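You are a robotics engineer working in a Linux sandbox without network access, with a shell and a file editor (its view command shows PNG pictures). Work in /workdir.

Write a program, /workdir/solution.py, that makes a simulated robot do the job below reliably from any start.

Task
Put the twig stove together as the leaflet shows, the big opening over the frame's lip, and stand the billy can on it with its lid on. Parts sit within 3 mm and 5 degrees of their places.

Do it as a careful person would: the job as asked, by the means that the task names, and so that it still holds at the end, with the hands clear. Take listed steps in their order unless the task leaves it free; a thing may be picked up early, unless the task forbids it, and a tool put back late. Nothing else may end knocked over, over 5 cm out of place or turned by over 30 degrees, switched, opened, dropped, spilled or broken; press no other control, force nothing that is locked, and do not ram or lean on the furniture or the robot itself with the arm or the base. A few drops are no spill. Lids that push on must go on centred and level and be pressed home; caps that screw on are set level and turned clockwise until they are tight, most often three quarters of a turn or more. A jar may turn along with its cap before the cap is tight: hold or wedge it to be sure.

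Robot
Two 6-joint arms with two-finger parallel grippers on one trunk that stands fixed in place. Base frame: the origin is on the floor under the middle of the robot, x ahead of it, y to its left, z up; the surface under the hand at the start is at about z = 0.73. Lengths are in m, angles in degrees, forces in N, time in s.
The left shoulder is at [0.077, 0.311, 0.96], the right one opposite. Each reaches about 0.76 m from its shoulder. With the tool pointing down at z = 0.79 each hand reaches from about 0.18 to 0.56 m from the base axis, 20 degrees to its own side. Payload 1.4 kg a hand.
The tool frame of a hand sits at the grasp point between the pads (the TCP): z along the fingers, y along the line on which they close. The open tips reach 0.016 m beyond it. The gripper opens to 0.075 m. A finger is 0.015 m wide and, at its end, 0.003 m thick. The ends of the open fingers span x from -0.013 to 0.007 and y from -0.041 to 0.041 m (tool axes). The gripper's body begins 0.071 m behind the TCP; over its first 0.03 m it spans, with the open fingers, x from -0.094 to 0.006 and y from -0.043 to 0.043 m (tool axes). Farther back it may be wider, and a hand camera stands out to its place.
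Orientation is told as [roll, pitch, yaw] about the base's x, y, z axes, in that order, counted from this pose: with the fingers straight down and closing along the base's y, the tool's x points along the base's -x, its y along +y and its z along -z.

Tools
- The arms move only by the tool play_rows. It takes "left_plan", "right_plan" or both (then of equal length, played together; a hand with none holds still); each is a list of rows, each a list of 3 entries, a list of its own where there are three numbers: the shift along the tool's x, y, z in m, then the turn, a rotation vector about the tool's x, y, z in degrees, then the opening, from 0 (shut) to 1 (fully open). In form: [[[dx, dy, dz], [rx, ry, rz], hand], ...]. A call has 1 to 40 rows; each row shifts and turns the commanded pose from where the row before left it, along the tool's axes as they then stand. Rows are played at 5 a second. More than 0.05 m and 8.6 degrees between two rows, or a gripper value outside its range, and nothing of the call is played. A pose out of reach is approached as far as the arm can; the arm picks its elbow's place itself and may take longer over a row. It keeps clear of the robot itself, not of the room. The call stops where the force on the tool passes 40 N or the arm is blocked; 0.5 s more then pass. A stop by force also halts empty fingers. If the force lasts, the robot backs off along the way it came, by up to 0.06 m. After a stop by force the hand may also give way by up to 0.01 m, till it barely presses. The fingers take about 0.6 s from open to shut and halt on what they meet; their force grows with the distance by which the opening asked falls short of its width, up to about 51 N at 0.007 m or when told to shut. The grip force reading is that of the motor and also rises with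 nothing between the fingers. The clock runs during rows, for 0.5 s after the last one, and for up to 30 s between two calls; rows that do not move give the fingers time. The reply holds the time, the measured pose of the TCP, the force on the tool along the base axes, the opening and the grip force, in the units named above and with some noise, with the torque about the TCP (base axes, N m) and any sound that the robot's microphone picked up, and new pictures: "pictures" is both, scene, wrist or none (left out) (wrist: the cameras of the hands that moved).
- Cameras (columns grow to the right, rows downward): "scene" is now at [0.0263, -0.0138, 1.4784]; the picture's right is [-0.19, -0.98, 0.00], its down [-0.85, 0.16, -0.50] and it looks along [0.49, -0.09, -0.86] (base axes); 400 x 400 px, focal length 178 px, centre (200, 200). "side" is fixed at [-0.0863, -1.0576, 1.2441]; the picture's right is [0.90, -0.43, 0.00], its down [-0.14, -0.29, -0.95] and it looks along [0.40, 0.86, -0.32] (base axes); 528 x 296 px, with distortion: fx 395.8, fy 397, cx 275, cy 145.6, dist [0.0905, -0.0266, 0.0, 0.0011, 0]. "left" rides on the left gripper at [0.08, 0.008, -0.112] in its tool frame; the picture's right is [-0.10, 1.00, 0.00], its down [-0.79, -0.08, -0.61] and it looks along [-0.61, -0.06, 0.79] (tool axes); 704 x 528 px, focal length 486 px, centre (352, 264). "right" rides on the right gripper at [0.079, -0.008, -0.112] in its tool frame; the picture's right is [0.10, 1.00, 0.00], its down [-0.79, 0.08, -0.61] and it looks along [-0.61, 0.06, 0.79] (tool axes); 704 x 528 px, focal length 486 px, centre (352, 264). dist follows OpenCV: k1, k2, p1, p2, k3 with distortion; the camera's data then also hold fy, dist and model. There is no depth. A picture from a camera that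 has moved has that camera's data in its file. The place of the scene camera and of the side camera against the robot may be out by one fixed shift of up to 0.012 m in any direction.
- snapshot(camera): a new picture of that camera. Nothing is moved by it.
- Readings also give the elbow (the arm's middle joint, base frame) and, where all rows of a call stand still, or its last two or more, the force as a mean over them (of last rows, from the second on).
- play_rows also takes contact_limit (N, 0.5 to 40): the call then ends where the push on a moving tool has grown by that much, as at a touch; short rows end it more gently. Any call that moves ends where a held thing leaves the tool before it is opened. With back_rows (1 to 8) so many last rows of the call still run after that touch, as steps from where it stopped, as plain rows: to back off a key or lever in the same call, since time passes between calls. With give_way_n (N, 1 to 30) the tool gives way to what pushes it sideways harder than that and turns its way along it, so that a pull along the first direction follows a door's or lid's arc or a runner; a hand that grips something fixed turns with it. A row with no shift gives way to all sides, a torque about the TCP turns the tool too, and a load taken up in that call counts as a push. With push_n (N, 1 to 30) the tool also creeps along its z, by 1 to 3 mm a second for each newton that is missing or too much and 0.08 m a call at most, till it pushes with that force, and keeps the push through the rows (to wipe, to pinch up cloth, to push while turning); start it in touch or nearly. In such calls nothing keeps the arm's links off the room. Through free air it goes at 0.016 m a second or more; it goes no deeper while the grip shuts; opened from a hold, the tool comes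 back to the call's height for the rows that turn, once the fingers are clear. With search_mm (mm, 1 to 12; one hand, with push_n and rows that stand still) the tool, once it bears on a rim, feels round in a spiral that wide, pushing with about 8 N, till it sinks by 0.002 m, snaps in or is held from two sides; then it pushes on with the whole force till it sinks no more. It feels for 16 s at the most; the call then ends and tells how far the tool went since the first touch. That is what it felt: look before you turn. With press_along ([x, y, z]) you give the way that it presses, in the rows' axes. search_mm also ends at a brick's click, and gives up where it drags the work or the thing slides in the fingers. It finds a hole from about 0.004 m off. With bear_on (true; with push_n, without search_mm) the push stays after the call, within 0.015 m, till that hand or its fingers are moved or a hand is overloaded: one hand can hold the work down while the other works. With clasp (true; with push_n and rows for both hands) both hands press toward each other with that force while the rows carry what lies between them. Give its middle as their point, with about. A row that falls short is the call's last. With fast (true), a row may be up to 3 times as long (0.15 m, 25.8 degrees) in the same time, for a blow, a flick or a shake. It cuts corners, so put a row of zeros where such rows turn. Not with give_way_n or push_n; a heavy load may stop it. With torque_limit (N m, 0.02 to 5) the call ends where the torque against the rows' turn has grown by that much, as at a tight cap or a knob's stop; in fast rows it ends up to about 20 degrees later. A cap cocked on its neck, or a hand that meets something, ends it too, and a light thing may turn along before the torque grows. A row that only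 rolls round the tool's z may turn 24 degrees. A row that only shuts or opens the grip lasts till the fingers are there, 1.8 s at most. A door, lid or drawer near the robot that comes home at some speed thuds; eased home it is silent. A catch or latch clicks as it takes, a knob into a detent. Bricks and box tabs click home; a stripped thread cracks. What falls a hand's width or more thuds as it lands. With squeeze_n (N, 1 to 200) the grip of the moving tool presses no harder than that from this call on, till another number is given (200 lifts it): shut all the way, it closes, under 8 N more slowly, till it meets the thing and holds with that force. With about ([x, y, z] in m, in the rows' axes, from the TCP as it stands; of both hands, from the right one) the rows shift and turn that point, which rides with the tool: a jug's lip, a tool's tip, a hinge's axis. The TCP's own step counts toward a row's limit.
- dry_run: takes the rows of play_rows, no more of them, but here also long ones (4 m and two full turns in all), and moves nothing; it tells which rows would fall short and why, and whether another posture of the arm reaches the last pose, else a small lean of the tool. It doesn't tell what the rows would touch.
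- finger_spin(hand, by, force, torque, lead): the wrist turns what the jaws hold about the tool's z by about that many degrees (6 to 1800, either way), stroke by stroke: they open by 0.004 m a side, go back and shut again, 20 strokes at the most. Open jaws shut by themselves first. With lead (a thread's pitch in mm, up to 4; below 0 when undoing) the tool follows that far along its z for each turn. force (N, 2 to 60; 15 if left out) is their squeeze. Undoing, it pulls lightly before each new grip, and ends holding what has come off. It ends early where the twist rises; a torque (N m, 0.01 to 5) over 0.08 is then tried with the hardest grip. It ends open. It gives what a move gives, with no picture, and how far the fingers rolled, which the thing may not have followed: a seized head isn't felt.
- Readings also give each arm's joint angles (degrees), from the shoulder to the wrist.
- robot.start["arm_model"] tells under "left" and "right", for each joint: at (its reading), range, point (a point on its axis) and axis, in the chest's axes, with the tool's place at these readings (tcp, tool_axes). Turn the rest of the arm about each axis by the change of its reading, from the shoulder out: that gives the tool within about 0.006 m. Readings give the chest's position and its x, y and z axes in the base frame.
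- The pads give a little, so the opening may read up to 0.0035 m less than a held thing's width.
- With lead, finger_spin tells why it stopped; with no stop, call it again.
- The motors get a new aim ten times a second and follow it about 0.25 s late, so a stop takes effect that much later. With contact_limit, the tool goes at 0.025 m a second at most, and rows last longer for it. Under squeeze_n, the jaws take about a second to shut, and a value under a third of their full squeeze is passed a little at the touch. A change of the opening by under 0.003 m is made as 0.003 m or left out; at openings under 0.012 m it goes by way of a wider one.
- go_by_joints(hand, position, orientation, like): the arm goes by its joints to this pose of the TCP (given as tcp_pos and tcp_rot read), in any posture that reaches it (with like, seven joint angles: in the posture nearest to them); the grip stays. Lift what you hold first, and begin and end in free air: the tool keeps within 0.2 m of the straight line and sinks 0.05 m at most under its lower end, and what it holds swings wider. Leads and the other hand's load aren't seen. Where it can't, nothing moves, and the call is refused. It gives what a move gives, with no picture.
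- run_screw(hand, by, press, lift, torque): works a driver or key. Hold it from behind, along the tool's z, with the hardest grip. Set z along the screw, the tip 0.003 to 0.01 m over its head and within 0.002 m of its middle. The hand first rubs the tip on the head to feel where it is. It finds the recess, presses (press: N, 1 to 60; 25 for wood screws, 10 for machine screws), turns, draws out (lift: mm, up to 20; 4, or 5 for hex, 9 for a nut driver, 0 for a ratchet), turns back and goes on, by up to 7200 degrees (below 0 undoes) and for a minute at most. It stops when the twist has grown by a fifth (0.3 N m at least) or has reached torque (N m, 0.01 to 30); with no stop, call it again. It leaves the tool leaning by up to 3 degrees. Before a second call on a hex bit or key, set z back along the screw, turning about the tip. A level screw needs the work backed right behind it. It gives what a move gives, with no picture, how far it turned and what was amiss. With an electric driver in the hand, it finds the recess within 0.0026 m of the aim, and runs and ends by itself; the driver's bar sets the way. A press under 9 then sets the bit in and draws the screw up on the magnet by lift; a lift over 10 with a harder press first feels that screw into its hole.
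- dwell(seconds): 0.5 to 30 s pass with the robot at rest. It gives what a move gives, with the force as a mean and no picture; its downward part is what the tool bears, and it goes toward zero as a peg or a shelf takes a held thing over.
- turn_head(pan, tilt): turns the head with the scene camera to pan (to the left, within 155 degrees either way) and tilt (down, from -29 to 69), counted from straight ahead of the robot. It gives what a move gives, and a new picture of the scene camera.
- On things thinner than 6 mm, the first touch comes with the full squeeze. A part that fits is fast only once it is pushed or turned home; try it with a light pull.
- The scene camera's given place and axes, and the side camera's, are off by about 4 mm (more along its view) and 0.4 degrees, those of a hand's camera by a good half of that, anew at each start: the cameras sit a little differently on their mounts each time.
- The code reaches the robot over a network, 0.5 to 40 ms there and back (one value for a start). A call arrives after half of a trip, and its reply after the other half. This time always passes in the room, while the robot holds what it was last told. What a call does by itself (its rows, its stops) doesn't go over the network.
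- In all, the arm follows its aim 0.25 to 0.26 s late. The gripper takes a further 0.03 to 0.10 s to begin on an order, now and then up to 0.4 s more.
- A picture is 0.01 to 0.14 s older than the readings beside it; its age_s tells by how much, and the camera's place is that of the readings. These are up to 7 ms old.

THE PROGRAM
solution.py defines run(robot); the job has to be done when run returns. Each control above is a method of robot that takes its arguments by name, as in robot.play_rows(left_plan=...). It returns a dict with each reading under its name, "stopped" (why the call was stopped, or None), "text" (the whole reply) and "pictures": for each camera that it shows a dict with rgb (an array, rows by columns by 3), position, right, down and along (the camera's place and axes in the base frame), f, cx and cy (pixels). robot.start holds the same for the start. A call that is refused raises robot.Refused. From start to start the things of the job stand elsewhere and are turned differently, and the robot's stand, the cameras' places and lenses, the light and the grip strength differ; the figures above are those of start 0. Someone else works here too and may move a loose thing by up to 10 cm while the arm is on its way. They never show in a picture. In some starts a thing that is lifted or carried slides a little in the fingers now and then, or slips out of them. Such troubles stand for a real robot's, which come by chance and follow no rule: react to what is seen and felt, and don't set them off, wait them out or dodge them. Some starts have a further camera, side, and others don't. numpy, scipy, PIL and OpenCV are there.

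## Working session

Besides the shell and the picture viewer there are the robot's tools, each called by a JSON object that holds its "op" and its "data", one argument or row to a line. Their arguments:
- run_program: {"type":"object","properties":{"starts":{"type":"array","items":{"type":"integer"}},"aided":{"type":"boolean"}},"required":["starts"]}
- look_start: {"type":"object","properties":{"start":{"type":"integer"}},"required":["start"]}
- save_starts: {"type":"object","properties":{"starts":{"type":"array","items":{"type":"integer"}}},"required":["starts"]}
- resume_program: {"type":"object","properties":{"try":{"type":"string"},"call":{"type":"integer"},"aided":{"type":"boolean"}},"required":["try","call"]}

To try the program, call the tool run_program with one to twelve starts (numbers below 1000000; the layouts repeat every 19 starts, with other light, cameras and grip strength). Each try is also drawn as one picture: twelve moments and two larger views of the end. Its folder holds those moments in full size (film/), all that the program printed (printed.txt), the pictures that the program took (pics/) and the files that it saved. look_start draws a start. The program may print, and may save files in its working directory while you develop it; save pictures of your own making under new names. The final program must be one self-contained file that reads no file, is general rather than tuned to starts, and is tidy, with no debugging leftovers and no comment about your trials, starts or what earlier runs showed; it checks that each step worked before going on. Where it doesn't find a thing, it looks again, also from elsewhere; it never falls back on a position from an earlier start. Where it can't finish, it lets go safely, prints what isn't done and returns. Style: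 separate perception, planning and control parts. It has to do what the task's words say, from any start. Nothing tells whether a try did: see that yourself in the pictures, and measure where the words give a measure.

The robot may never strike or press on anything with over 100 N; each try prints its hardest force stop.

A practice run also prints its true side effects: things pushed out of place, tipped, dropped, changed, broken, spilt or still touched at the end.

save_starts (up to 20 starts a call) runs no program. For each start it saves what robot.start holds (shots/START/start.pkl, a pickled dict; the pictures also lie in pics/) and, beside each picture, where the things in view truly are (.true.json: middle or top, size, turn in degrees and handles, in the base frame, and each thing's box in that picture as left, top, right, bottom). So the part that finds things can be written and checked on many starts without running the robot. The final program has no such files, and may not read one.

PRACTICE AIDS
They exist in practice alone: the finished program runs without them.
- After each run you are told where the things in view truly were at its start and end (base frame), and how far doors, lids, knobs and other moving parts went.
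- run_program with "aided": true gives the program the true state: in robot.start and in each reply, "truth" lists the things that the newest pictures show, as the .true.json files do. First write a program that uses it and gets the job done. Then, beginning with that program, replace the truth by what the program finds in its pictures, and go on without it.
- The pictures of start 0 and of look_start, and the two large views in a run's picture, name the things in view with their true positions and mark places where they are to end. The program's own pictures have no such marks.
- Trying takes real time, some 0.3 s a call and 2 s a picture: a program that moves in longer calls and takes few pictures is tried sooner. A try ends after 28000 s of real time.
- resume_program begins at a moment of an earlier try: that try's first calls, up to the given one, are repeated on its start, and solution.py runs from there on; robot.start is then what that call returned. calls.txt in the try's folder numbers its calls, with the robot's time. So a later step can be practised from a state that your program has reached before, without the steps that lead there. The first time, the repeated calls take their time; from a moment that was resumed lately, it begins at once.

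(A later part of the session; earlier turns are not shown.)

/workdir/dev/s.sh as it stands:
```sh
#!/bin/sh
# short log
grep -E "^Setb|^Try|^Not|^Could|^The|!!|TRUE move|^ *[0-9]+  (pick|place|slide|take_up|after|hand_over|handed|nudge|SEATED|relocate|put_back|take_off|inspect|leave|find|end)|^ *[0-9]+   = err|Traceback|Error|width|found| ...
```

```bash
cd /workdir; awk '$1>=1381 && $1<=1512' runs/032_start53/trace.txt | grep -v '#' | cut -c1-250; echo; awk '$1>=2201 && $1<=2310' runs/032_start53/trace.txt | grep -v '#' | cut -c1-200
```

```text
1381  place right feed plate  at[  0. -52.  12.]
1381   hover right tilt43 100.0 0.0
1405   = err [ -0.4  -3.6 121.3] [-0.2 -0.5  0.3] TRUE [ -1.5  -4.9 122. ] yaw 0 tilt 1 
1405   align right feed plate frame at[  0. -52.  12.] 88.0
1410    settle 3 moves -> 1.3
1414    = err [ -0.5   0.5 100.2] [ 0.3  0.4 -0.1] TRUE [ -0.6   0.  101. ] yaw -1 tilt 1 
1420    settle 4 moves -> 0.5
1424   sink from [ 0.6  0.2 92.3] to 80: 0.9,-0.0,86.6/-0.7 0.2,-0.5,81.6/-0.7 0.4,-0.1,81.6/2.2 0.4,-0.3,78.8/2.2
1424   seat right feed plate  at[  0. -52.  12.]
1436    sink from [ 0.4 -0.3 78.8] to 3: 0.3,-0.6,54.8/-4.0 0.8,-0.5,40.8/2.1 -0.1,-1.6,20.2/1.4 -0.4,0.3,12.5/12.6 -1.9,-1.5,11.6/22.7
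1441    = err [-1.1 -0.2 14.8] [-0.1  0.7  0. ] TRUE [-0.6  0.  15. ] yaw 0 tilt 1 
1447    sink from [-1.1 -0.2 14.8] to 3: -1.0,-0.4,15.2/13.7 -1.0,-0.5,14.1/26.5
1451    = err [-1.  -0.2 14.5] [-0.1  0.7  0.1] TRUE [-0.6  0.  15. ] yaw 0 tilt 1 
1458    sink from [-1.  -0.2 14.5] to 3: -0.5,0.0,15.9/14.5 -0.8,0.3,14.6/27.7
1465    = err [-0.7  0.1 14.7] [-0.1  0.2  0. ] TRUE [-0.6  0.  15. ] yaw 0 tilt 0 
1472    sink from [-0.7  0.1 14.7] to 3: -0.8,-0.2,15.6/14.2 -1.0,0.5,14.8/27.5
1478    = err [-0.8  0.2 14.6] [-0.   0.3 -0. ] TRUE [-0.6  0.  15. ] yaw 0 tilt 0 
1485    sink from [-0.8  0.2 14.6] to 3: -0.6,-0.0,15.4/14.0 -1.2,-0.0,14.9/27.5
1490    = err [-1.1 -0.1 15.2] [-0.1  0.2  0. ] TRUE [-0.  0. 15.] yaw 0 tilt 0 
1497    sink from [-1.1 -0.1 15.2] to 3: -0.5,0.3,15.9/14.5 -1.0,0.1,14.9/27.9
1500    = err [-0.9 -0.  15.1] [-0.   0.2  0. ] TRUE [-0.  0. 15.] yaw 0 tilt 0 
1508    sink from [-0.9 -0.  15.1] to 3: -0.5,0.4,16.2/14.8 -0.6,0.5,15.4/28.8
1511    = err [-0.6  0.1 15.2] [ 0.1  0.  -0. ] TRUE [-0.  0. 15.] yaw 0 tilt 0 
1512  place right feed plate  at[  0. -52.  12.]
1512   hover right tilt43 100.0 0.0

2201  place right billy can  at[  0.   0. 128.]
2201   hover right tilt43 13.5 0.0
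2226   = err [ 9.2  1.7 34.4] [-0.6 -0.6 -1. ] TRUE [ 8.   1.4 33. ] yaw -1 tilt 1 [0, 0]
2226   align right billy can frame at[  0.   0. 128.] 1.5
2229    settle 2 moves -> 1.3
2234    = err [ 0.9 -1.4  5.6] [-0.  -0.5 -0.4] TRUE [ 1.7 -2.2  6. ] yaw 0 tilt 0 [0, 0]
2240    settle 6 moves -> 2.5
2242   sink from [ 0.7 -0.1 11.5] to 6: 0.2,0.7,8.2/1.7 -0.1,-0.1,4.5/1.9
2242   seat right billy can  at[  0.   0. 128.]
2243    sink from [-0.1 -0.1  4.5] to 4: 0.1,0.7,-0.2/-3.2
2250    settle 6 moves -> 0.9
2254    = err [ 2.9 -1.   2.5] [-0.1 -0.5 -0.4] TRUE [ 1.7 -2.2  2. ] yaw 0 tilt 0 [0, 0]
2254    sink from [ 2.9 -1.   2.5] to 4:
2261    settle 6 moves -> 2.5
2264    = err [-0.7  1.6  4.2] [0.4 0.8 0. ] TRUE [-1.   0.6  4. ] yaw 1 tilt 1 [0, 0]
2264    sink from [-0.7  1.6  4.2] to 4:
2268    settle 3 moves -> 0.5
2272    = err [1.5 0.7 2.1] [-0.1  0.   0.1] TRUE [0.4 0.1 2. ] yaw 1 tilt 0 [0, 0]
2272    sink from [1.5 0.7 2.1] to 4:
2280    settle 6 moves -> 0.7
2283    = err [1.4 1.5 1.9] [ 0.4  0.  -0.2] TRUE [1.3 0.9 2. ] yaw 0 tilt 0 [0, 0]
2283    sink from [1.4 1.5 1.9] to 4:
2285    settle 1 moves -> 0.6
2289    = err [1.9 0.  1.2] [-0.1  0.1  0. ] TRUE [ 0.8 -0.4  2. ] yaw 0 tilt 0 [0, 0]
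2289    sink from [1.9 0.  1.2] to 4:
2290    settle 1 moves -> 0.6
2295    = err [ 1.7 -0.1  4. ] [0.2 0.1 0.2] TRUE [ 1.3 -1.3  4. ] yaw 0 tilt 0 [0, 0]
2295    sink from [ 1.7 -0.1  4. ] to 4:
2296    settle 1 moves -> 0.7
2301    = err [ 1.8 -0.5  3.9] [-0.1 -0.1  0.2] TRUE [ 0.8 -0.4  4. ] yaw 0 tilt 1 [0, 0]
2303   bed True [ 1.7 -0.5  0.3]
2307   = err [ 1.4 -0.9  0.4] [ 0.4 -0.4  1.7] TRUE [ 0.9 -2.6  0. ] yaw 0 tilt 0 [0, 4]
2307  inspect
```

```bash
cd /workdir/dev; cat show.py; echo ------; cat sr.py | head -30; for s in 54 55 59; do echo == $s; sh s.sh 032_start$s 130 | grep -v "width\|TRUE move" | tail -n +7; done | cut -c1-130 | head -190
```

```text
"""usage: show.py RUN n1 n2 ... : overlays of the estimated poses on the logged pictures"""
from lib import *
import os
L,M=mont.load(sys.argv[1]);R={r['n']:r for r in L if 'n' in r}
SH={'frame':FRAME,'lid':LID,'billy can':CAN,'plate holder':RACK,'bar rest':REST,'grate':GRATE,'feed plate':FEED_PLATE,'vent plate':VENT_PLATE,'pot bar':BAR}
ims=[];S=float(os.environ.get('S',1));raw=os.environ.get('RAW')
for n in map(int,sys.argv[2:]):
    r=R[n];pic={**r['pic'],'rgb':cv2.imdecode(r['pic']['rgb'],1)};free=free_view(pic,r['mount'],r['opening'])
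    mem=[(SH[nm],inverse(r['cam'])@p) for nm,p,lost in r['poses'] if not lost]
    im=overlay(pic,free,[(np.eye(4),mem)] if mem and not raw else [],S)
    cv2.putText(im,'#%d %s'%(n,r['side']),(5,18),0,.6,(255,255,0),2);ims.append(im);print(n,r['side'],r['fits'])
mont.save(mont.grid(ims,int(os.environ.get('N',min(len(ims),2 if len(ims)<5 else 3)))))
------
"""offline search test on logged first views"""
from rb import *
import re,os
for run in sys.argv[2:]:
    L,M=mont.load(run);R={r['n']:r for r in L if 'n' in r}
    for l in open(f'/workdir/runs/{run}/trace.txt'):
        m=re.search(r'#(\d+) . search (\w+):(\S+)',l)
        if not m or sys.argv[1] not in m[2]: continue
        r=R[int(m[1])]
        for rep in range(3):
            W,arm,ph=rebuild(r);T=W.things;t=next(x for x in T if m[2] in x.name);was=t.pose
            if t.shape is RACK:
                for p,s in zip(T[6:10],RACK_SLOTS): p.parent,p.local=t,s
            else:
                for p in T[6:10]: p.lost=True
            for p,s in zip(T[10:],REST_SLOTS): p.parent,p.local=T[4],s
            g=np.random.default_rng(rep);tr=true_of(r,t)
            c=np.array(tr['centre'][:2]) if tr else was[:2,3]
            W.put(t,None,on_bench(*(c+g.normal(size=2)*.016),g.uniform(0,360)),UNKNOWN_PLACE)
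            S=Sighting.__new__(Sighting);S.world,S.arm,S.photo=W,arm,ph;t0=time.time();sh=S.search(t)
            print(run,m[1],m[2],m[3],'-> %.2f'%sh,'off',((t.pose[:2,3]-c)/MM).round(),'yaw %.0f'%yaw_of(t.pose),tr and tr['yaw'],'%.0fs'%(time.time()-t0))
== 54
 207  slide plate holder by left/feed plate m13 d[-13.2 -22.5] r0
 240  relocate plate holder 
 273  slide plate holder by left/feed plate m13 d[-3.6 -9.7] r0
 307  relocate plate holder 
 356  slide frame by left/frame m12 d[-56. -14.] r-36
 394  relocate frame 
 421  slide frame by right/frame m9 d[-42. -42.] r-84
 468  relocate frame 
 485  slide plate holder by left/feed plate m13 d[ -5.6 -13.2] r-1
 507  relocate plate holder 
 530  slide plate holder by left/feed plate m13 d[-2.9 -9.6] r-1
 557  relocate plate holder 
 594  slide frame by left/frame m15 d[-14.   0.] r-24
 635  relocate frame 
 674  pick right grate tilt36
 709  place right grate  at[ 0.  0. 12.]
 716    TEXT t: 413.4 / left_tcp_pos: [0.2753, 0.4154, 0.9944] / left_tcp_rot: [0.9, -2.7, -1.1] / left_contact_force: [0.3, -0.3,
 716    !! stopped in row 8 (right hand): the held thing left the tool; the commanded pose is now the measured one []
Setback: the right arm was stopped (stopped in row 8 (right hand): the held thing left the tool; the commanded pose is now the mea
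 718  relocate grate 
 740  pick right grate tilt36
 772  place right grate  at[ 0.  0. 12.]
 847   = err [ 0.5 -0.3  0.6] [ 0.2 -0.   0.3] TRUE [ 0.6 -0.2  0.2] yaw 1 tilt 0 
 861  slide frame by left/frame m16 d[0. 0.] r-24
 902  relocate frame 
 915  pick left vent plate tilt28
 946  place left vent plate  at[52. -0. 12.]
1067   = err [-0.   0.2  0.2] [0.1 0.1 0. ] TRUE [-0.6 -0.4  0. ] yaw 0 tilt 0 
1069  pick left vent plate tilt56
1094  place left vent plate  at[-52.   0.  12.]
1220   = err [ 0.3 -0.3  0.1] [ 0.   0.1 -0.1] TRUE [ 1.  -0.3  0. ] yaw 0 tilt 0 
1221  pick left vent plate tilt28
1249  place left vent plate  at[ 0. 52. 12.]
1375   = err [-1.2  0.   0.1] [ 0.2  0.5 -0. ] TRUE [-0.5  0.1  0. ] yaw 0 tilt 0 
1375  pick left feed plate tilt50
1398  place left feed plate  at[  0. -52.  12.]
1474   = err [0.8 0.3 0.1] [ 0.1 -0.2 -0.1] TRUE [0.1 0.5 0. ] yaw 0 tilt 0 
1475  pick left pot bar tilt43
1494   TEXT t: 872.2 / left_tcp_pos: [0.4543, 0.1025, 0.7913] / left_tcp_rot: [4.3, -43.7, -105.3] / left_contact_force: [-0.1, -0
1494   !! stopped in row 7 (left hand): the held thing left the tool; the commanded pose is now the measured one []
Setback: the left arm was stopped (stopped in row 7 (left hand): the held thing left the tool; the commanded pose is now the measu
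1497  relocate pot bar 
1508  pick left pot bar tilt43
1527  place left pot bar  at[  0. -24. 104.]
1586   = err [-0.9 -0.2 -0.1] [-0.2  0.3  0.1] TRUE [-1.8  0.3  0. ] yaw 0 tilt 0 
1586  pick left pot bar tilt28
1606  place left pot bar  at[  0.  24. 104.]
1634   = err [-7.6  3.9 47.8] [ 0.9  0.9 -1.3] TRUE [ 2.1 -0.8 46. ] yaw 0 tilt 0 
Setback: the pot bar does not go down.
1817  place left pot bar  at[  0.  24. 104.]
1881   = err [-0.   0.3 -0.1] [-1.6 -0.1 -0.1] TRUE [-0.7  0.1  0. ] yaw 0 tilt 0 
1883  slide billy can by right/billy can m8 d[-40. -40.] r-60
1909  relocate billy can 
1916  pick right billy can tilt50
1930  place right billy can  at[  0.   0. 128.]
2009   = err [0.6 0.2 0. ] [0.3 0.5 0.1] TRUE [ 0.6 -0.4  0. ] yaw 0 tilt 0 [0, 0]
2009  inspect
2046   = err [ 0.9 -0.1  0.4] [-0.   0.1  0. ] TRUE [ 0.6 -0.4  0. ] yaw 0 tilt 0 [0, 0]
2046  take_off billy can
2065  put_back left
2078  relocate billy can 
2089  pick left pot bar tilt43
2103  place left pot bar  at[  0. -24. 104.]
2174   = err [0.9 0.1 0.3] [-0.6  0.2  0. ] TRUE [ 1.1 -0.6  0. ] yaw 0 tilt 0 
2175  pick left billy can tilt36
2192  place left billy can  at[  0.   0. 128.]
2243   = err [0.7 1.7 1.1] [ 0.2 -0.1 -0.2] TRUE [-0.8  2.1  0. ] yaw 0 tilt 0 [1, 0]
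Setback: the billy can is not seated.
2243  pick left billy can tilt28
2261  place left billy can  at[  0.   0. 128.]
2323   = err [-0.  -0.4  0.8] [-0.5 -0.   0.4] TRUE [-0.4 -0.5  0. ] yaw 1 tilt 0 [13, 0]
2323  inspect
2359   = err [-0.3  0.1  0.8] [-0.1 -0.1  1.1] TRUE [-0.4 -0.5  0. ] yaw 1 tilt 0 [13, 0]
2360  take_off billy can
2382  put_back left
2397  relocate billy can 
2407  pick left pot bar tilt28
2423  place left pot bar  at[  0.  24. 104.]
2482   = err [ 0.2 -0.3  0.4] [-1.1  0.   0. ] TRUE [-0.7  0.1  0. ] yaw 0 tilt 0 
2482  pick left billy can tilt36
2498  place left billy can  at[  0.   0. 128.]
2585   = err [ 0.9 -0.7  1. ] [-0.1 -0.1  0. ] TRUE [ 0.6 -0.7  0. ] yaw 1 tilt 0 [0, 0]
2585  inspect
2608   = err [ 0.8 -1.1  0.8] [ 0.2 -0.1  0.6] TRUE [ 0.6 -0.7  0. ] yaw 1 tilt 0 [0, 0]
2608  pick left lid tilt50
2625  place left lid  at[ 0.  0. 61.]
2629    TEXT t: 1792.5 / left_tcp_pos: [0.5191, -0.1986, 0.8376] / left_tcp_rot: [2.8, -53.9, -46.8] / left_contact_force: [0.9, 0
2629    !! stopped in row 4 (left hand): the held thing left the tool; the commanded pose is now the measured one []
Setback: the left arm was stopped (stopped in row 4 (left hand): the held thing left the tool; the commanded pose is now the measu
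2632  relocate lid 
2642  inspect
2663   = err [ 0.6 -0.7  0.7] [ 0.3 -0.3  0.8] TRUE [ 0.6 -0.7  0. ] yaw 1 tilt 0 [0, 0]
2664  pick left lid tilt50
2678  place left lid  at[ 0.  0. 61.]
2731   = err [ 0.1 -0.6 -1.1] [ 1.4  0.3 -0. ] TRUE [ 0.8 -0.4  0. ] yaw -90 tilt 0 [0, 0]
2732  inspect
2750   = err [-0.1  0.4  0.2] [-1.   0.1  0. ] TRUE [-0.7 -0.5  0. ] yaw -30 tilt 0 [0, 0]
2750  leave
The stove is built.
2757  end
== 55
 210  slide frame by right/frame m16 d[-56.  14.] r-96
 243  relocate frame 
 263  pick right grate tilt10
 288  place right grate  at[ 0.  0. 12.]
 367   = err [0.1 0.8 0.4] [0.1 0.  0.2] TRUE [-0.   1.2  0.2] yaw 0 tilt 0 
 368  pick left vent plate tilt20
 394  place left vent plate  at[52. -0. 12.]
 487   = err [-0.1 -0.   0.1] [0.  0.1 0.1] TRUE [-0.5  0.8  0. ] yaw 0 tilt 0 
 488  pick left vent plate tilt20
 519  place left vent plate  at[ 0. 52. 12.]
 622   = err [-0.3 -0.3  0. ] [ 0.2  0.1 -0. ] TRUE [-0.9 -1.   0. ] yaw 0 tilt 0 
 623  pick left vent plate tilt28
 647  place left vent plate  at[-52.   0.  12.]
 750   = err [ 0.1 -0.1  0.2] [ 0.1  0.  -0.1] TRUE [-0.2  0.5  0. ] yaw 0 tilt 0 
 750  pick right feed plate tilt28
 777  place right feed plate  at[  0. -52.  12.]
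 914   = err [ 0.7 -0.2 -0.2] [-0.3 -0.1 -0.1] TRUE [-0.2 -0.6  0. ] yaw 0 tilt 0 
 915  pick right pot bar tilt20
 938  place right pot bar  at[  0. -24. 104.]
 943    TEXT t: 478.2 / left_tcp_pos: [0.2682, 0.4158, 1.0043] / left_tcp_rot: [-2.3, -0.4, 2.2] / left_contact_force: [-0.3, 0.3,
 943    !! stopped in row 5 (right hand): the held thing left the tool; the commanded pose is now the measured one []
Setback: the right arm was stopped (stopped in row 5 (right hand): the held thing left the tool; the commanded pose is now the mea
 945  relocate pot bar 
1045    likeliest 17
1109    likeliest 12
1218    likeliest 11
Setback: the pot bar is nowhere to be seen.
1218  relocate pot bar 
1295    likeliest 6
1380    likeliest 12
1478    likeliest 16
Setback: the pot bar is nowhere to be seen.
1478  relocate pot bar 
1534    likeliest 10
1572    likeliest 12
1628    likeliest 19
Setback: the pot bar is nowhere to be seen.
1628  relocate pot bar 
1675    likeliest 23
1717    likeliest 20
1775    likeliest 20
Setback: the pot bar is nowhere to be seen.
1776  relocate pot bar 
1821    likeliest 24
1862    likeliest 21
1921    likeliest 17
Setback: the pot bar is nowhere to be seen.
1921  relocate pot bar 
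1976    likeliest 33
2016    likeliest 33
2066    likeliest 31
2066    found at[319. -29. 757.] slope 85  [([0.318, -0.03, 0.755], 0), ([0.345, -0.015, 0.747], 0)]
2066  take_up pot bar right m13 grip [44.8  0.  24. ] [ 0.  0. -1.] tool z [-0.1 -0.1 -1. ] open 16
2098  relocate pot bar 
2110  put_back right 
2179  pick right pot bar tilt20
2200  place right pot bar  at[  0. -24. 104.]
2263   = err [1.  0.2 0. ] [-0.4 -0.1 -0. ] TRUE [1.  0.2 0. ] yaw 0 tilt 0 
2263  pick right pot bar tilt10
2282  place right pot bar  at[  0.  24. 104.]
2329   = err [-0.7 -0.3  0.5] [-0.4 -0.  -0.1] TRUE [-0.5 -0.6  0. ] yaw 0 tilt 0 
2330  pick right billy can tilt20
2343  place right billy can  at[  0.   0. 128.]
2399   = err [-1.6  0.5  0.7] [-0.   0.1 -0.1] TRUE [-0.1  0.4  0. ] yaw 0 tilt 0 [0, 0]
2399  inspect
2425   = err [-0.6  0.  -0. ] [-0.  -0.  -0.8] TRUE [-0.1  0.4  0. ] yaw 0 tilt 0 [0, 0]
2425  pick right lid tilt20
2438  place right lid  at[ 0.  0. 61.]
2487   = err [ 0.7  0.2 -0.5] [ 0.2 -0.1  0. ] TRUE [0.3 0.2 0. ] yaw -80 tilt 0 [0, 0]
2487  inspect
2504   = err [ 1.4  1.1 -1. ] [ 0.1 -0.8  0. ] TRUE [ 0.3 -0.2  0. ] yaw 40 tilt 0 [0, 0]
2505  leave
The stove is built.
2510  end
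== 59
 180  slide plate holder by left/feed plate m13 d[-24.2 -22.4] r9
 210  relocate plate holder 
 272  slide frame by left/frame m14 d[-42.  56.] r12
 310  relocate frame 
 321  pick left grate tilt36
 344  place left grate  at[ 0.  0. 12.]
 348    TEXT t: 173.4 / left_tcp_pos: [0.3782, -0.1027, 0.8591] / left_tcp_rot: [-0.5, -35.5, -3.0] / left_contact_force: [0.1, 0.
 348    !! stopped in row 6 (left hand): the held thing left the tool; the commanded pose is now the measured one []
Setback: the left arm was stopped (stopped in row 6 (left hand): the held thing left the tool; the commanded pose is now the measu
 351  relocate grate 
 365  pick left grate tilt36
 394  place left grate  at[ 0.  0. 12.]
 399    TEXT t: 222.6 / left_tcp_pos: [0.4119, -0.0453, 0.8773] / left_tcp_rot: [-8.0, -32.8, 8.0] / left_contact_force: [-1.5, 2.
```

```bash
cd /workdir; ls; wc -l src/*; cat src/01* src/02* src/03*
```

```text
__pycache__
build.sh
dev
pics
runs
shots
solution.py
src
src_v1
src_v2
src_v3
src_v4
src_v5
src_v6
src_v7
start0
tab.py
v
   113 src/01_geometry.py
   114 src/02_kinematics.py
   203 src/03_shapes.py
   191 src/04_vision.py
    57 src/05_survey.py
   335 src/06_world.py
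   120 src/06x_fallen.py
   512 src/07_plan.py
   116 src/07x_rescue.py
   249 src/08_control.py
   648 src/09_job.py
  2658 total
"""Put the twig stove together and stand the billy can on it, lid on.

Perception  fits edge models of the parts to the hand cameras' pictures and keeps one Kalman filter
            over the places of all things and over the errors of both arms.
Planning    picks the building site, the grips, the views and collision-free paths.
Control     plays paths on the soft arms and trims them by their readings.
The job     takes the leaflet's steps in order and checks each one.

Poses are 4x4 matrices in metres. A small motion is a 6-vector: shift, then rotation vector.
"""
import copy
import functools
import itertools
from collections import Counter, namedtuple

import cv2
import numpy as np
from scipy.sparse.csgraph import dijkstra
from scipy.spatial import ConvexHull, KDTree
from scipy.spatial.distance import cdist
from scipy.spatial.transform import Rotation

MM = 0.001
DEG = np.pi / 180
BENCH_Z = 0.73
LEFT, RIGHT = 'left', 'right'


class Failure(Exception):
    """A step that did not work."""


# ======================================================================================================
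# Geometry
# ======================================================================================================

def pose(rotation, position):
    result = np.eye(4)
    result[:3, :3], result[:3, 3] = rotation, position
    return result


def shift(x=0.0, y=0.0, z=0.0):
    return pose(np.eye(3), (x, y, z))


def turn(axis, degrees):
    return twist(np.eye(6)[3 + 'xyz'.index(axis)] * degrees * DEG)


def twist(motion):
    """The pose of a small motion, or the poses of many."""
    motion = np.asarray(motion, float)
    result = np.zeros(motion.shape[:-1] + (4, 4))
    result[..., :3, :3] = Rotation.from_rotvec(motion[..., 3:]).as_matrix()
    result[..., :3, 3], result[..., 3, 3] = motion[..., :3], 1
    return result


def motion_between(a, b):
    """The motion, in a's axes, that takes pose a to pose b."""
    step = inverse(a) @ b
    return np.r_[step[:3, 3], Rotation.from_matrix(step[:3, :3]).as_rotvec()]


def inverse(a):
    return pose(a[:3, :3].T, -a[:3, :3].T @ a[:3, 3])


def apply(a, points):
    return points @ np.swapaxes(a[..., :3, :3], -1, -2) + (a[..., None, :3, 3] if a.ndim > 2 else a[:3, 3])


def adjoint(a):
    """Carries a small motion from a's axes to those that a is given in."""
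    result = np.zeros((6, 6))
    result[:3, :3] = result[3:, 3:] = a[:3, :3]
    result[:3, 3:] = np.cross(a[:3, 3], a[:3, :3].T).T
    return result


def line(a, b, count):
    """Poses from a (left out) straight to b."""
    return a @ twist(np.linspace(0, 1, count + 1)[1:, None] * motion_between(a, b))


def gap(a, b):
    """How far apart two poses are, a turn counted by what it does 6 cm from the middle."""
    motion = motion_between(a, b)
    return np.hypot(np.linalg.norm(motion[:3]), 0.06 * np.linalg.norm(motion[3:]))


def raised(a, height):
    return shift(z=height) @ a


def on_bench(x, y, yaw):
    return shift(x, y, BENCH_Z) @ turn('z', yaw)


def yaw_of(a):
    return np.arctan2(a[1, 0], a[0, 0]) / DEG


def upright(a):
    """The pose on the bench that is nearest to a."""
    return on_bench(*a[:2, 3], yaw_of(a))


def spread(millimetres, degrees):
    """Covariance of a small motion from its standard deviations (one or three of each)."""
    return np.diag(np.r_[np.ones(3) * millimetres * MM, np.ones(3) * degrees * DEG] ** 2)


# ======================================================================================================
# The arms' kinematics and shape
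# ======================================================================================================

TOOL_DOWN = np.diag([-1.0, 1.0, -1.0, 1.0])
SHOULDER = {LEFT: np.array([0.06, 0.3, 0.96]), RIGHT: np.array([0.06, -0.3, 0.96])}
SHOULDER_LINK, UPPER_ARM, WRIST_LINK = 0.02, 0.264, 0.074
FOREARM, FOREARM_BEND = np.hypot(0.245, 0.06), np.arctan2(0.06, 0.245)
WRIST_TO_TCP = np.array([0.044, 0.0, 0.1663])
JOINT_LOW = np.array([-100, -40, 21, -88, -86, -118]) * DEG
JOINT_HIGH = np.array([100, 118, 165, 88, 86, 118]) * DEG
FULL_OPENING = 0.075
PAD_MIDDLE = 0.007                                   # ahead of the TCP

Chain = namedtuple('Chain', 'tool points axes')


def _rotations(axis, angles):
    i, j = (axis + 1) % 3, (axis + 2) % 3
    result = np.zeros(np.shape(angles) + (3, 3))
    result[..., axis, axis] = 1
    result[..., i, i] = result[..., j, j] = np.cos(angles)
    result[..., j, i], result[..., i, j] = np.sin(angles), -np.sin(angles)
    return result


def _turned(x, y, angle):
    cos, sin = np.cos(angle), np.sin(angle)
    return cos * x - sin * y, sin * x + cos * y


def _span(elbow):
    return np.sqrt(UPPER_ARM ** 2 + FOREARM ** 2 + 2 * UPPER_ARM * FOREARM * np.cos(elbow - FOREARM_BEND))


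def forward(side, joints):
    """Tool pose, joint points and joint axes for one or many sets of six joint angles."""
    swing, shoulder, elbow, pitch, bend, roll = np.moveaxis(joints, -1, 0)
    base = _rotations(2, swing)
    upper = base @ _rotations(1, shoulder)
    fore = base @ _rotations(1, shoulder + elbow - FOREARM_BEND)
    link = base @ _rotations(1, shoulder + elbow + pitch - np.pi)
    wrist = link @ _rotations(0, bend)
    points = [SHOULDER[side] + 0 * base[..., 0]]
    for step in (SHOULDER_LINK * base[..., 0], UPPER_ARM * upper[..., 2], FOREARM * fore[..., 2],
                 -WRIST_LINK * link[..., 2], 0):
        points.append(points[-1] + step)
    tool = np.zeros(np.shape(swing) + (4, 4))
    tool[..., :3, :3] = wrist @ _rotations(2, roll) @ TOOL_DOWN[:3, :3]
    tool[..., :3, 3], tool[..., 3, 3] = points[-1] + tool[..., :3, :3] @ WRIST_TO_TCP, 1
    axes = [base[..., 2], base[..., 1], base[..., 1], base[..., 1], link[..., 0], wrist[..., 2]]
    return Chain(tool, np.stack(points, -2), np.stack(axes, -2))


def backward(side, tool, offset=0.0):
    """Joint angles for one or many tool poses, and their slack (below 0: out of reach).

    The slack is the least of the degrees left to the limits of joints that read offset too low, and of
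    the stretch left in the arm, counted in steps of 1.5 mm.
    """
    wrist = tool[..., :3, 3] - tool[..., :3, :3] @ WRIST_TO_TCP - SHOULDER[side]
    swing = np.arctan2(wrist[..., 1], wrist[..., 0])
    (xx, xy), (zx, zy) = (_turned(tool[..., 0, k], tool[..., 1, k], -swing) for k in (0, 2))
    bend, lean = np.arcsin(np.clip(zy, -1, 1)), np.arctan2(-zx, -tool[..., 2, 2])
    xz, xx = _turned(tool[..., 2, 0], xx, -lean)
    roll = np.arctan2(-_turned(xy, xz, -bend)[0], -xx)
    out = np.hypot(wrist[..., 0], wrist[..., 1]) - SHOULDER_LINK + WRIST_LINK * np.sin(lean)
    up = wrist[..., 2] + WRIST_LINK * np.cos(lean)
    span = np.hypot(out, up)
    fold = np.arccos(np.clip((span ** 2 - UPPER_ARM ** 2 - FOREARM ** 2) / (2 * UPPER_ARM * FOREARM), -1, 1))
    shoulder = np.arctan2(out, up) - np.arctan2(FOREARM * np.sin(fold), UPPER_ARM + FOREARM * np.cos(fold))
    elbow = fold + FOREARM_BEND
    joints = np.stack([swing, shoulder, elbow, lean - shoulder - elbow + np.pi, bend, roll], -1)
    read = joints - offset
    slack = np.minimum(read - JOINT_LOW, JOINT_HIGH - read).min(-1) / DEG
    stretch = _span(JOINT_LOW[2]) - _span(read[..., 2]) - np.maximum(span - UPPER_ARM - FOREARM, 0)
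    return joints, np.minimum(slack, stretch / (1.5 * MM))


def jacobian(side, joints):
    """The tool's small motion, in base axes about the base's origin, for each joint's turn."""
    chain = forward(side, joints)
    return np.hstack([np.cross(chain.points, chain.axes), chain.axes]).T


def gravity_levers(side, joints):
    """The lever with which the arm's own weight turns each joint."""
    chain = forward(side, joints)
    hand = apply(chain.tool, np.array([[-0.04, 0.0, -0.12]]))
    forearm = chain.points[..., 2:4, :].mean(-2, keepdims=True)
    middles = hand + np.array([0, 0.4, 0.4, 0, 0, 0])[:, None] * (forearm - hand)
    return (np.cross(middles - chain.points, (0, 0, -1)) * chain.axes).sum(-1)


FINGER_BALLS = np.array([(0, 2, 12, 4), (-1, 3, 3, 6), (-3, 4, -8, 8), (-4, 5, -20, 10), (-3, 7, -35, 11),
                         (-20, 6, -33, 10), (-4, 9, -53, 13), (-28, 9, -51, 13), (-54, 8, -56, 12),
                         (-80, 8, -62, 12)]) * MM
HAND_BALLS = np.array([(x, y, -77, 19) for x in (-8, -44, -80) for y in (-30, 0, 30)]
                      + [(-44, 0, z, 35) for z in (-105, -135, -166, -190)]
                      + [(88, 0, -123, 31), (50, 0, -123, 14), (10, 0, -123, 14)]) * MM


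def arm_balls(side, joints, opening, load=()):
    """Centres and radii of balls that stand for an arm in one or many postures; load is in tool axes."""
    chain = forward(side, joints)
    finger = FINGER_BALLS + (0, opening * FULL_OPENING / 2, 0, 0)
    hand = np.vstack([finger, finger * (1, -1, 1, 1), HAND_BALLS, np.reshape(load, (-1, 4))])
    elbow, wrist, centre = (chain.points[..., k, :] for k in (2, 3, 4))
    links = [elbow + (wrist - elbow) * t for t in (0, 0.25, 0.5, 0.75, 1)]
    links.append(centre + 0.056 * chain.axes[..., 4, :])
    centres = np.concatenate([apply(chain.tool, hand[:, :3]), np.stack(links, -2)], -2)
    return centres, np.r_[hand[:, 3], 0.06, 0.05, 0.045, 0.045, 0.042, 0.04]


# ======================================================================================================
# The kit: shapes (in mm here, in m once built) and the places that the leaflet shows
# ======================================================================================================

Mark = namedtuple('Mark', 'shape turns rest')


class Shape:
    """A thing's edges for the cameras, and its bulk for sight lines and clearance."""

    def __init__(self, symmetry=1, sheet=False):
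        self.symmetry, self.sheet, self.mark = symmetry, sheet, None
        self.look_alikes = []                            # other poses in which it shows much the same edges
        self.points, self.directions = np.zeros((0, 3)), np.zeros((0, 3))
        self.boxes, self.rounds = np.zeros((0, 3, 2)), []

    def edges(self, corners, closed=False):
        corners = np.array(list(corners) + list(corners[:1]) * closed, float) * MM
        for a, b in zip(corners, corners[1:]):
            length = np.linalg.norm(b - a)
            count = max(1, round(length / (3 * MM)))
            self.points = np.vstack([self.points, a + (b - a) * (np.arange(count)[:, None] + 0.5) / count])
            self.directions = np.vstack([self.directions, np.tile((b - a) / length, (count, 1))])

    def circle(self, centre, radius, axes=(0, 1)):
        angles = np.linspace(0, 2 * np.pi, max(12, round(2 * radius)), endpoint=False)[:, None]
        u, v = np.eye(3)[list(axes)]
        outward, along = np.cos(angles) * u + np.sin(angles) * v, np.cos(angles) * v - np.sin(angles) * u
        self.points = np.vstack([self.points, (centre + radius * outward) * MM])
        self.directions = np.vstack([self.directions, along])

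    def bulk(self, x, y, z):
        self.boxes = np.vstack([self.boxes, np.sort([[x, y, z]]) * MM])

    def box(self, x, y, z):
        self.bulk(x, y, z)
        plan = [(x[0], y[0]), (x[1], y[0]), (x[1], y[1]), (x[0], y[1])]
        for height in z:
            self.edges([(*corner, height) for corner in plan], closed=True)
        for corner in plan:
            self.edges([(*corner, height) for height in z])

    def cylinder(self, radius, z, hollow=False):
        self.rounds.append((radius * MM, z[0] * MM, z[1] * MM, hollow))
        for height in z:
            self.circle((0, 0, height), radius)

    def marked_box(self, x, y, z, turns):
        """Adds the one box that tells which of so many turns an otherwise regular thing has."""
        self.mark = Mark(Shape(), turns, copy.copy(self))
        self.mark.shape.box(x, y, z)
        self.box(x, y, z)

    def outline(self, eye):
        """Edge points and their directions, with the flanks of round parts as seen from eye."""
        points, directions = [self.points], [self.directions]
        for radius, low, high, _ in self.rounds:
            heights = np.arange(low + 3 * MM, high - 2 * MM, 2 * MM)[:, None]
            half = np.arccos(radius / max(np.hypot(*eye[:2]), radius))
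            for angle in np.arctan2(eye[1], eye[0]) + np.array([-half, half]):
                points.append(radius * np.array([np.cos(angle), np.sin(angle), 0]) + heights * (0, 0, 1))
                directions.append(0 * heights + (0, 0, 1))
        return np.vstack(points), np.vstack(directions)

    @property
    def middle(self):
        """The pose of a sheet's middle."""
        return shift(*self.boxes[0].mean(1))

    @property
    def half(self):
        """Half a sheet's width, thickness and height."""
        return np.diff(self.boxes[0]).ravel() / 2

    def edge_on(self, eye):
        """Whether eye sees too little of a sheet's face to tell its pose."""
        return self.sheet and abs(eye[1]) < 0.2 * np.linalg.norm(eye - self.points.mean(0))

    def hides(self, eye, points):
        """Which points the shape hides from eye."""
        rays = eye - points
        rays[abs(rays) < 1e-9] = 1e-9
        inside = 0.1 * MM
        low = (self.boxes[:, :, 0] + inside - points[:, None]) / rays[:, None]
        high = (self.boxes[:, :, 1] - inside - points[:, None]) / rays[:, None]
        enter, leave = np.minimum(low, high).max(2), np.maximum(low, high).min(2)
        hidden = ((enter < leave) & (leave > 0) & (enter < 1)).any(1)
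        for radius, bottom, top, hollow in self.rounds:
            square = (rays[:, :2] ** 2).sum(1)
            middle = -(rays[:, :2] * points[:, :2]).sum(1) / square
            reach = middle ** 2 - ((points[:, :2] ** 2).sum(1) - (radius - inside) ** 2) / square
            walls = middle + np.sqrt(np.maximum(reach, 0)) * [[-1], [1]]
            ends = np.sort(([[bottom + inside], [top - inside]] - points[:, 2]) / rays[:, 2], 0)
            if hollow:
                met = ((walls > np.maximum(ends[0], 0)) & (walls < np.minimum(ends[1], 1))).any(0)
            else:
                met = np.maximum(np.maximum(walls[0], ends[0]), 0) < np.minimum(np.minimum(walls[1], ends[1]), 1)
            hidden |= met & (reach > 0)
        return hidden

    def distance(self, points):
        """Distance of points from the bulk, below 0 inside it."""
        beyond = [np.maximum(box[:, 0] - points, points - box[:, 1]) for box in self.boxes]
        for radius, bottom, top, hollow in self.rounds:
            outside = np.hypot(points[..., 0], points[..., 1]) - radius
            beyond.append(np.stack([np.maximum(outside, -outside - 3 * MM) if hollow else outside,
                                    np.maximum(bottom - points[..., 2], points[..., 2] - top)], -1))
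        return np.min([np.linalg.norm(np.maximum(b, 0), axis=-1) + np.minimum(b.max(-1), 0) for b in beyond], 0)

    def skeleton(self):
        """Edge points that lie about 16 mm apart."""
        cells = np.round(self.points / (16 * MM))
        outer_first = np.argsort(-np.linalg.norm(self.points - self.points.mean(0), axis=1))
        return self.points[outer_first[np.unique(cells[outer_first], axis=0, return_index=True)[1]]]


def frame_shape():
    shape = Shape()
    shape.box((-62, 62), (-62, 62), (8, 12))
    for a, b in itertools.product((-1, 1), repeat=2):
        shape.bulk((45 * a, 59 * a), (45 * b, 59 * b), (12, 99))
        for x, y in ((59, 59), (59, 45), (45, 59), (45, 45), (45, 50.6), (45, 53.4), (50.6, 45), (53.4, 45)):
            shape.edges([(a * x, b * y, 14), (a * x, b * y, 96)])
        for z in (12, 100):
            shape.edges([(45 * a, 59 * b, z), (59 * a, 59 * b, z), (59 * a, 45 * b, z)])
    shape.marked_box((-39, 39), (-98, -95), (8, 19.5), turns=4)
    shape.bulk((-39, 39), (-98, -62), (8, 10))
    for x, z in itertools.product((-39, 39), (8, 10)):
        shape.edges([(x, -95, z), (x, -62, z)])
    return shape


def grate_shape():
    shape = Shape(symmetry=2)
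    for y in range(-39, 40, 13):
        shape.box((-49, 49), (y - 4, y + 4), (15, 17.5))
    for x in (-41.5, 41.5):
        shape.box((x - 1.5, x + 1.5), (-49, 49), (0, 15))
    shape.box((-3.1, 3.1), (-13, 13), (17.5, 37.6))
    return shape


def plate_shape(feed):
    shape = Shape(symmetry=2, sheet=True)
    notch = ((-4, 100), (-1.7, 97.5), (-1.7, 92), (1.7, 92), (1.7, 97.5), (4, 100))
    top = [] if feed else [(middle + x, z) for middle in (-24, 24) for x, z in notch]
    for y in (-1, 1):
        shape.edges([(x, y, z) for x, z in [(-49.5, 0), (-49.5, 100), *top, (49.5, 100), (49.5, 0)]], closed=True)
        for x, z in itertools.product(range(-32, 33, 16), (11,) if feed else (11, 78)):
            shape.circle((x, y, z), 3.7, axes=(0, 2))
        for a, b in [((-25, 30), (25, 30)), ((-25, 74), (25, 74)), ((-30, 35), (-30, 69)), ((30, 35), (30, 69))] * feed:
            shape.edges([(a[0], y, a[1]), (b[0], y, b[1])])
    shape.bulk((-49.5, 49.5), (-1, 1), (0, 100))
    return shape


def bar_shape():
    shape = Shape(symmetry=2, sheet=True)
    half = [(55, 0), (58, -6), (64, -6), (64, 24)]
    for y in (-1, 1):
        shape.edges([(x, y, z) for x, z in half + [(-x, z) for x, z in half[::-1]]], closed=True)
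    shape.bulk((-64, 64), (-1, 1), (0, 24))
    return shape


def can_shape():
    shape = Shape()
    shape.cylinder(44, (2, 68), hollow=True)
    for z in (3, 68):
        shape.circle((0, 0, z), 41.1)
    shape.marked_box((44, 84.8), (-6.5, 6.5), (46.5, 55.8), turns=24)
    return shape


def lid_shape():
    shape = Shape(symmetry=0)
    for radius, heights in ((40.2, (0.4, 7)), (44.75, (7.1, 9.8)), (6.8, (10, 18)), (9.7, (18, 29.6))):
        shape.cylinder(radius, heights)
    return shape


def block_shape(width, depth, height, symmetry):
    shape = Shape(symmetry)
    shape.box((-width / 2, width / 2), (-depth / 2, depth / 2), (0, height))
    return shape


FRAME, GRATE, BAR, CAN, LID = frame_shape(), grate_shape(), bar_shape(), can_shape(), lid_shape()
FEED_PLATE, VENT_PLATE = plate_shape(feed=True), plate_shape(feed=False)
RACK, REST = block_shape(124.8, 189.4, 22, symmetry=1), block_shape(80, 70, 15.6, symmetry=2)

RACK_SLOTS = [shift(0, y * MM, 6 * MM) @ turn('x', 2.4) for y in (-75, -25, 25, 75)]
RACK.look_alikes = [shift(0, y * MM) @ turn('z', angle) for y in (0, -50, 50) for angle in (0, 180)][1:]
REST_SLOTS = [shift(0, y * MM, 7.6 * MM) for y in (-21, 21)]

GRATE_SEAT = shift(z=12 * MM)
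FEED_SEAT, *VENT_SEATS = (turn('z', angle) @ shift(0, -52 * MM, 12 * MM) for angle in (0, 90, 180, 270))
BAR_SEATS = [shift(0, y * MM, 104 * MM) for y in (-24, 24)]
CAN_SEAT = shift(z=128 * MM)
LID_SEAT = shift(z=61 * MM)
```

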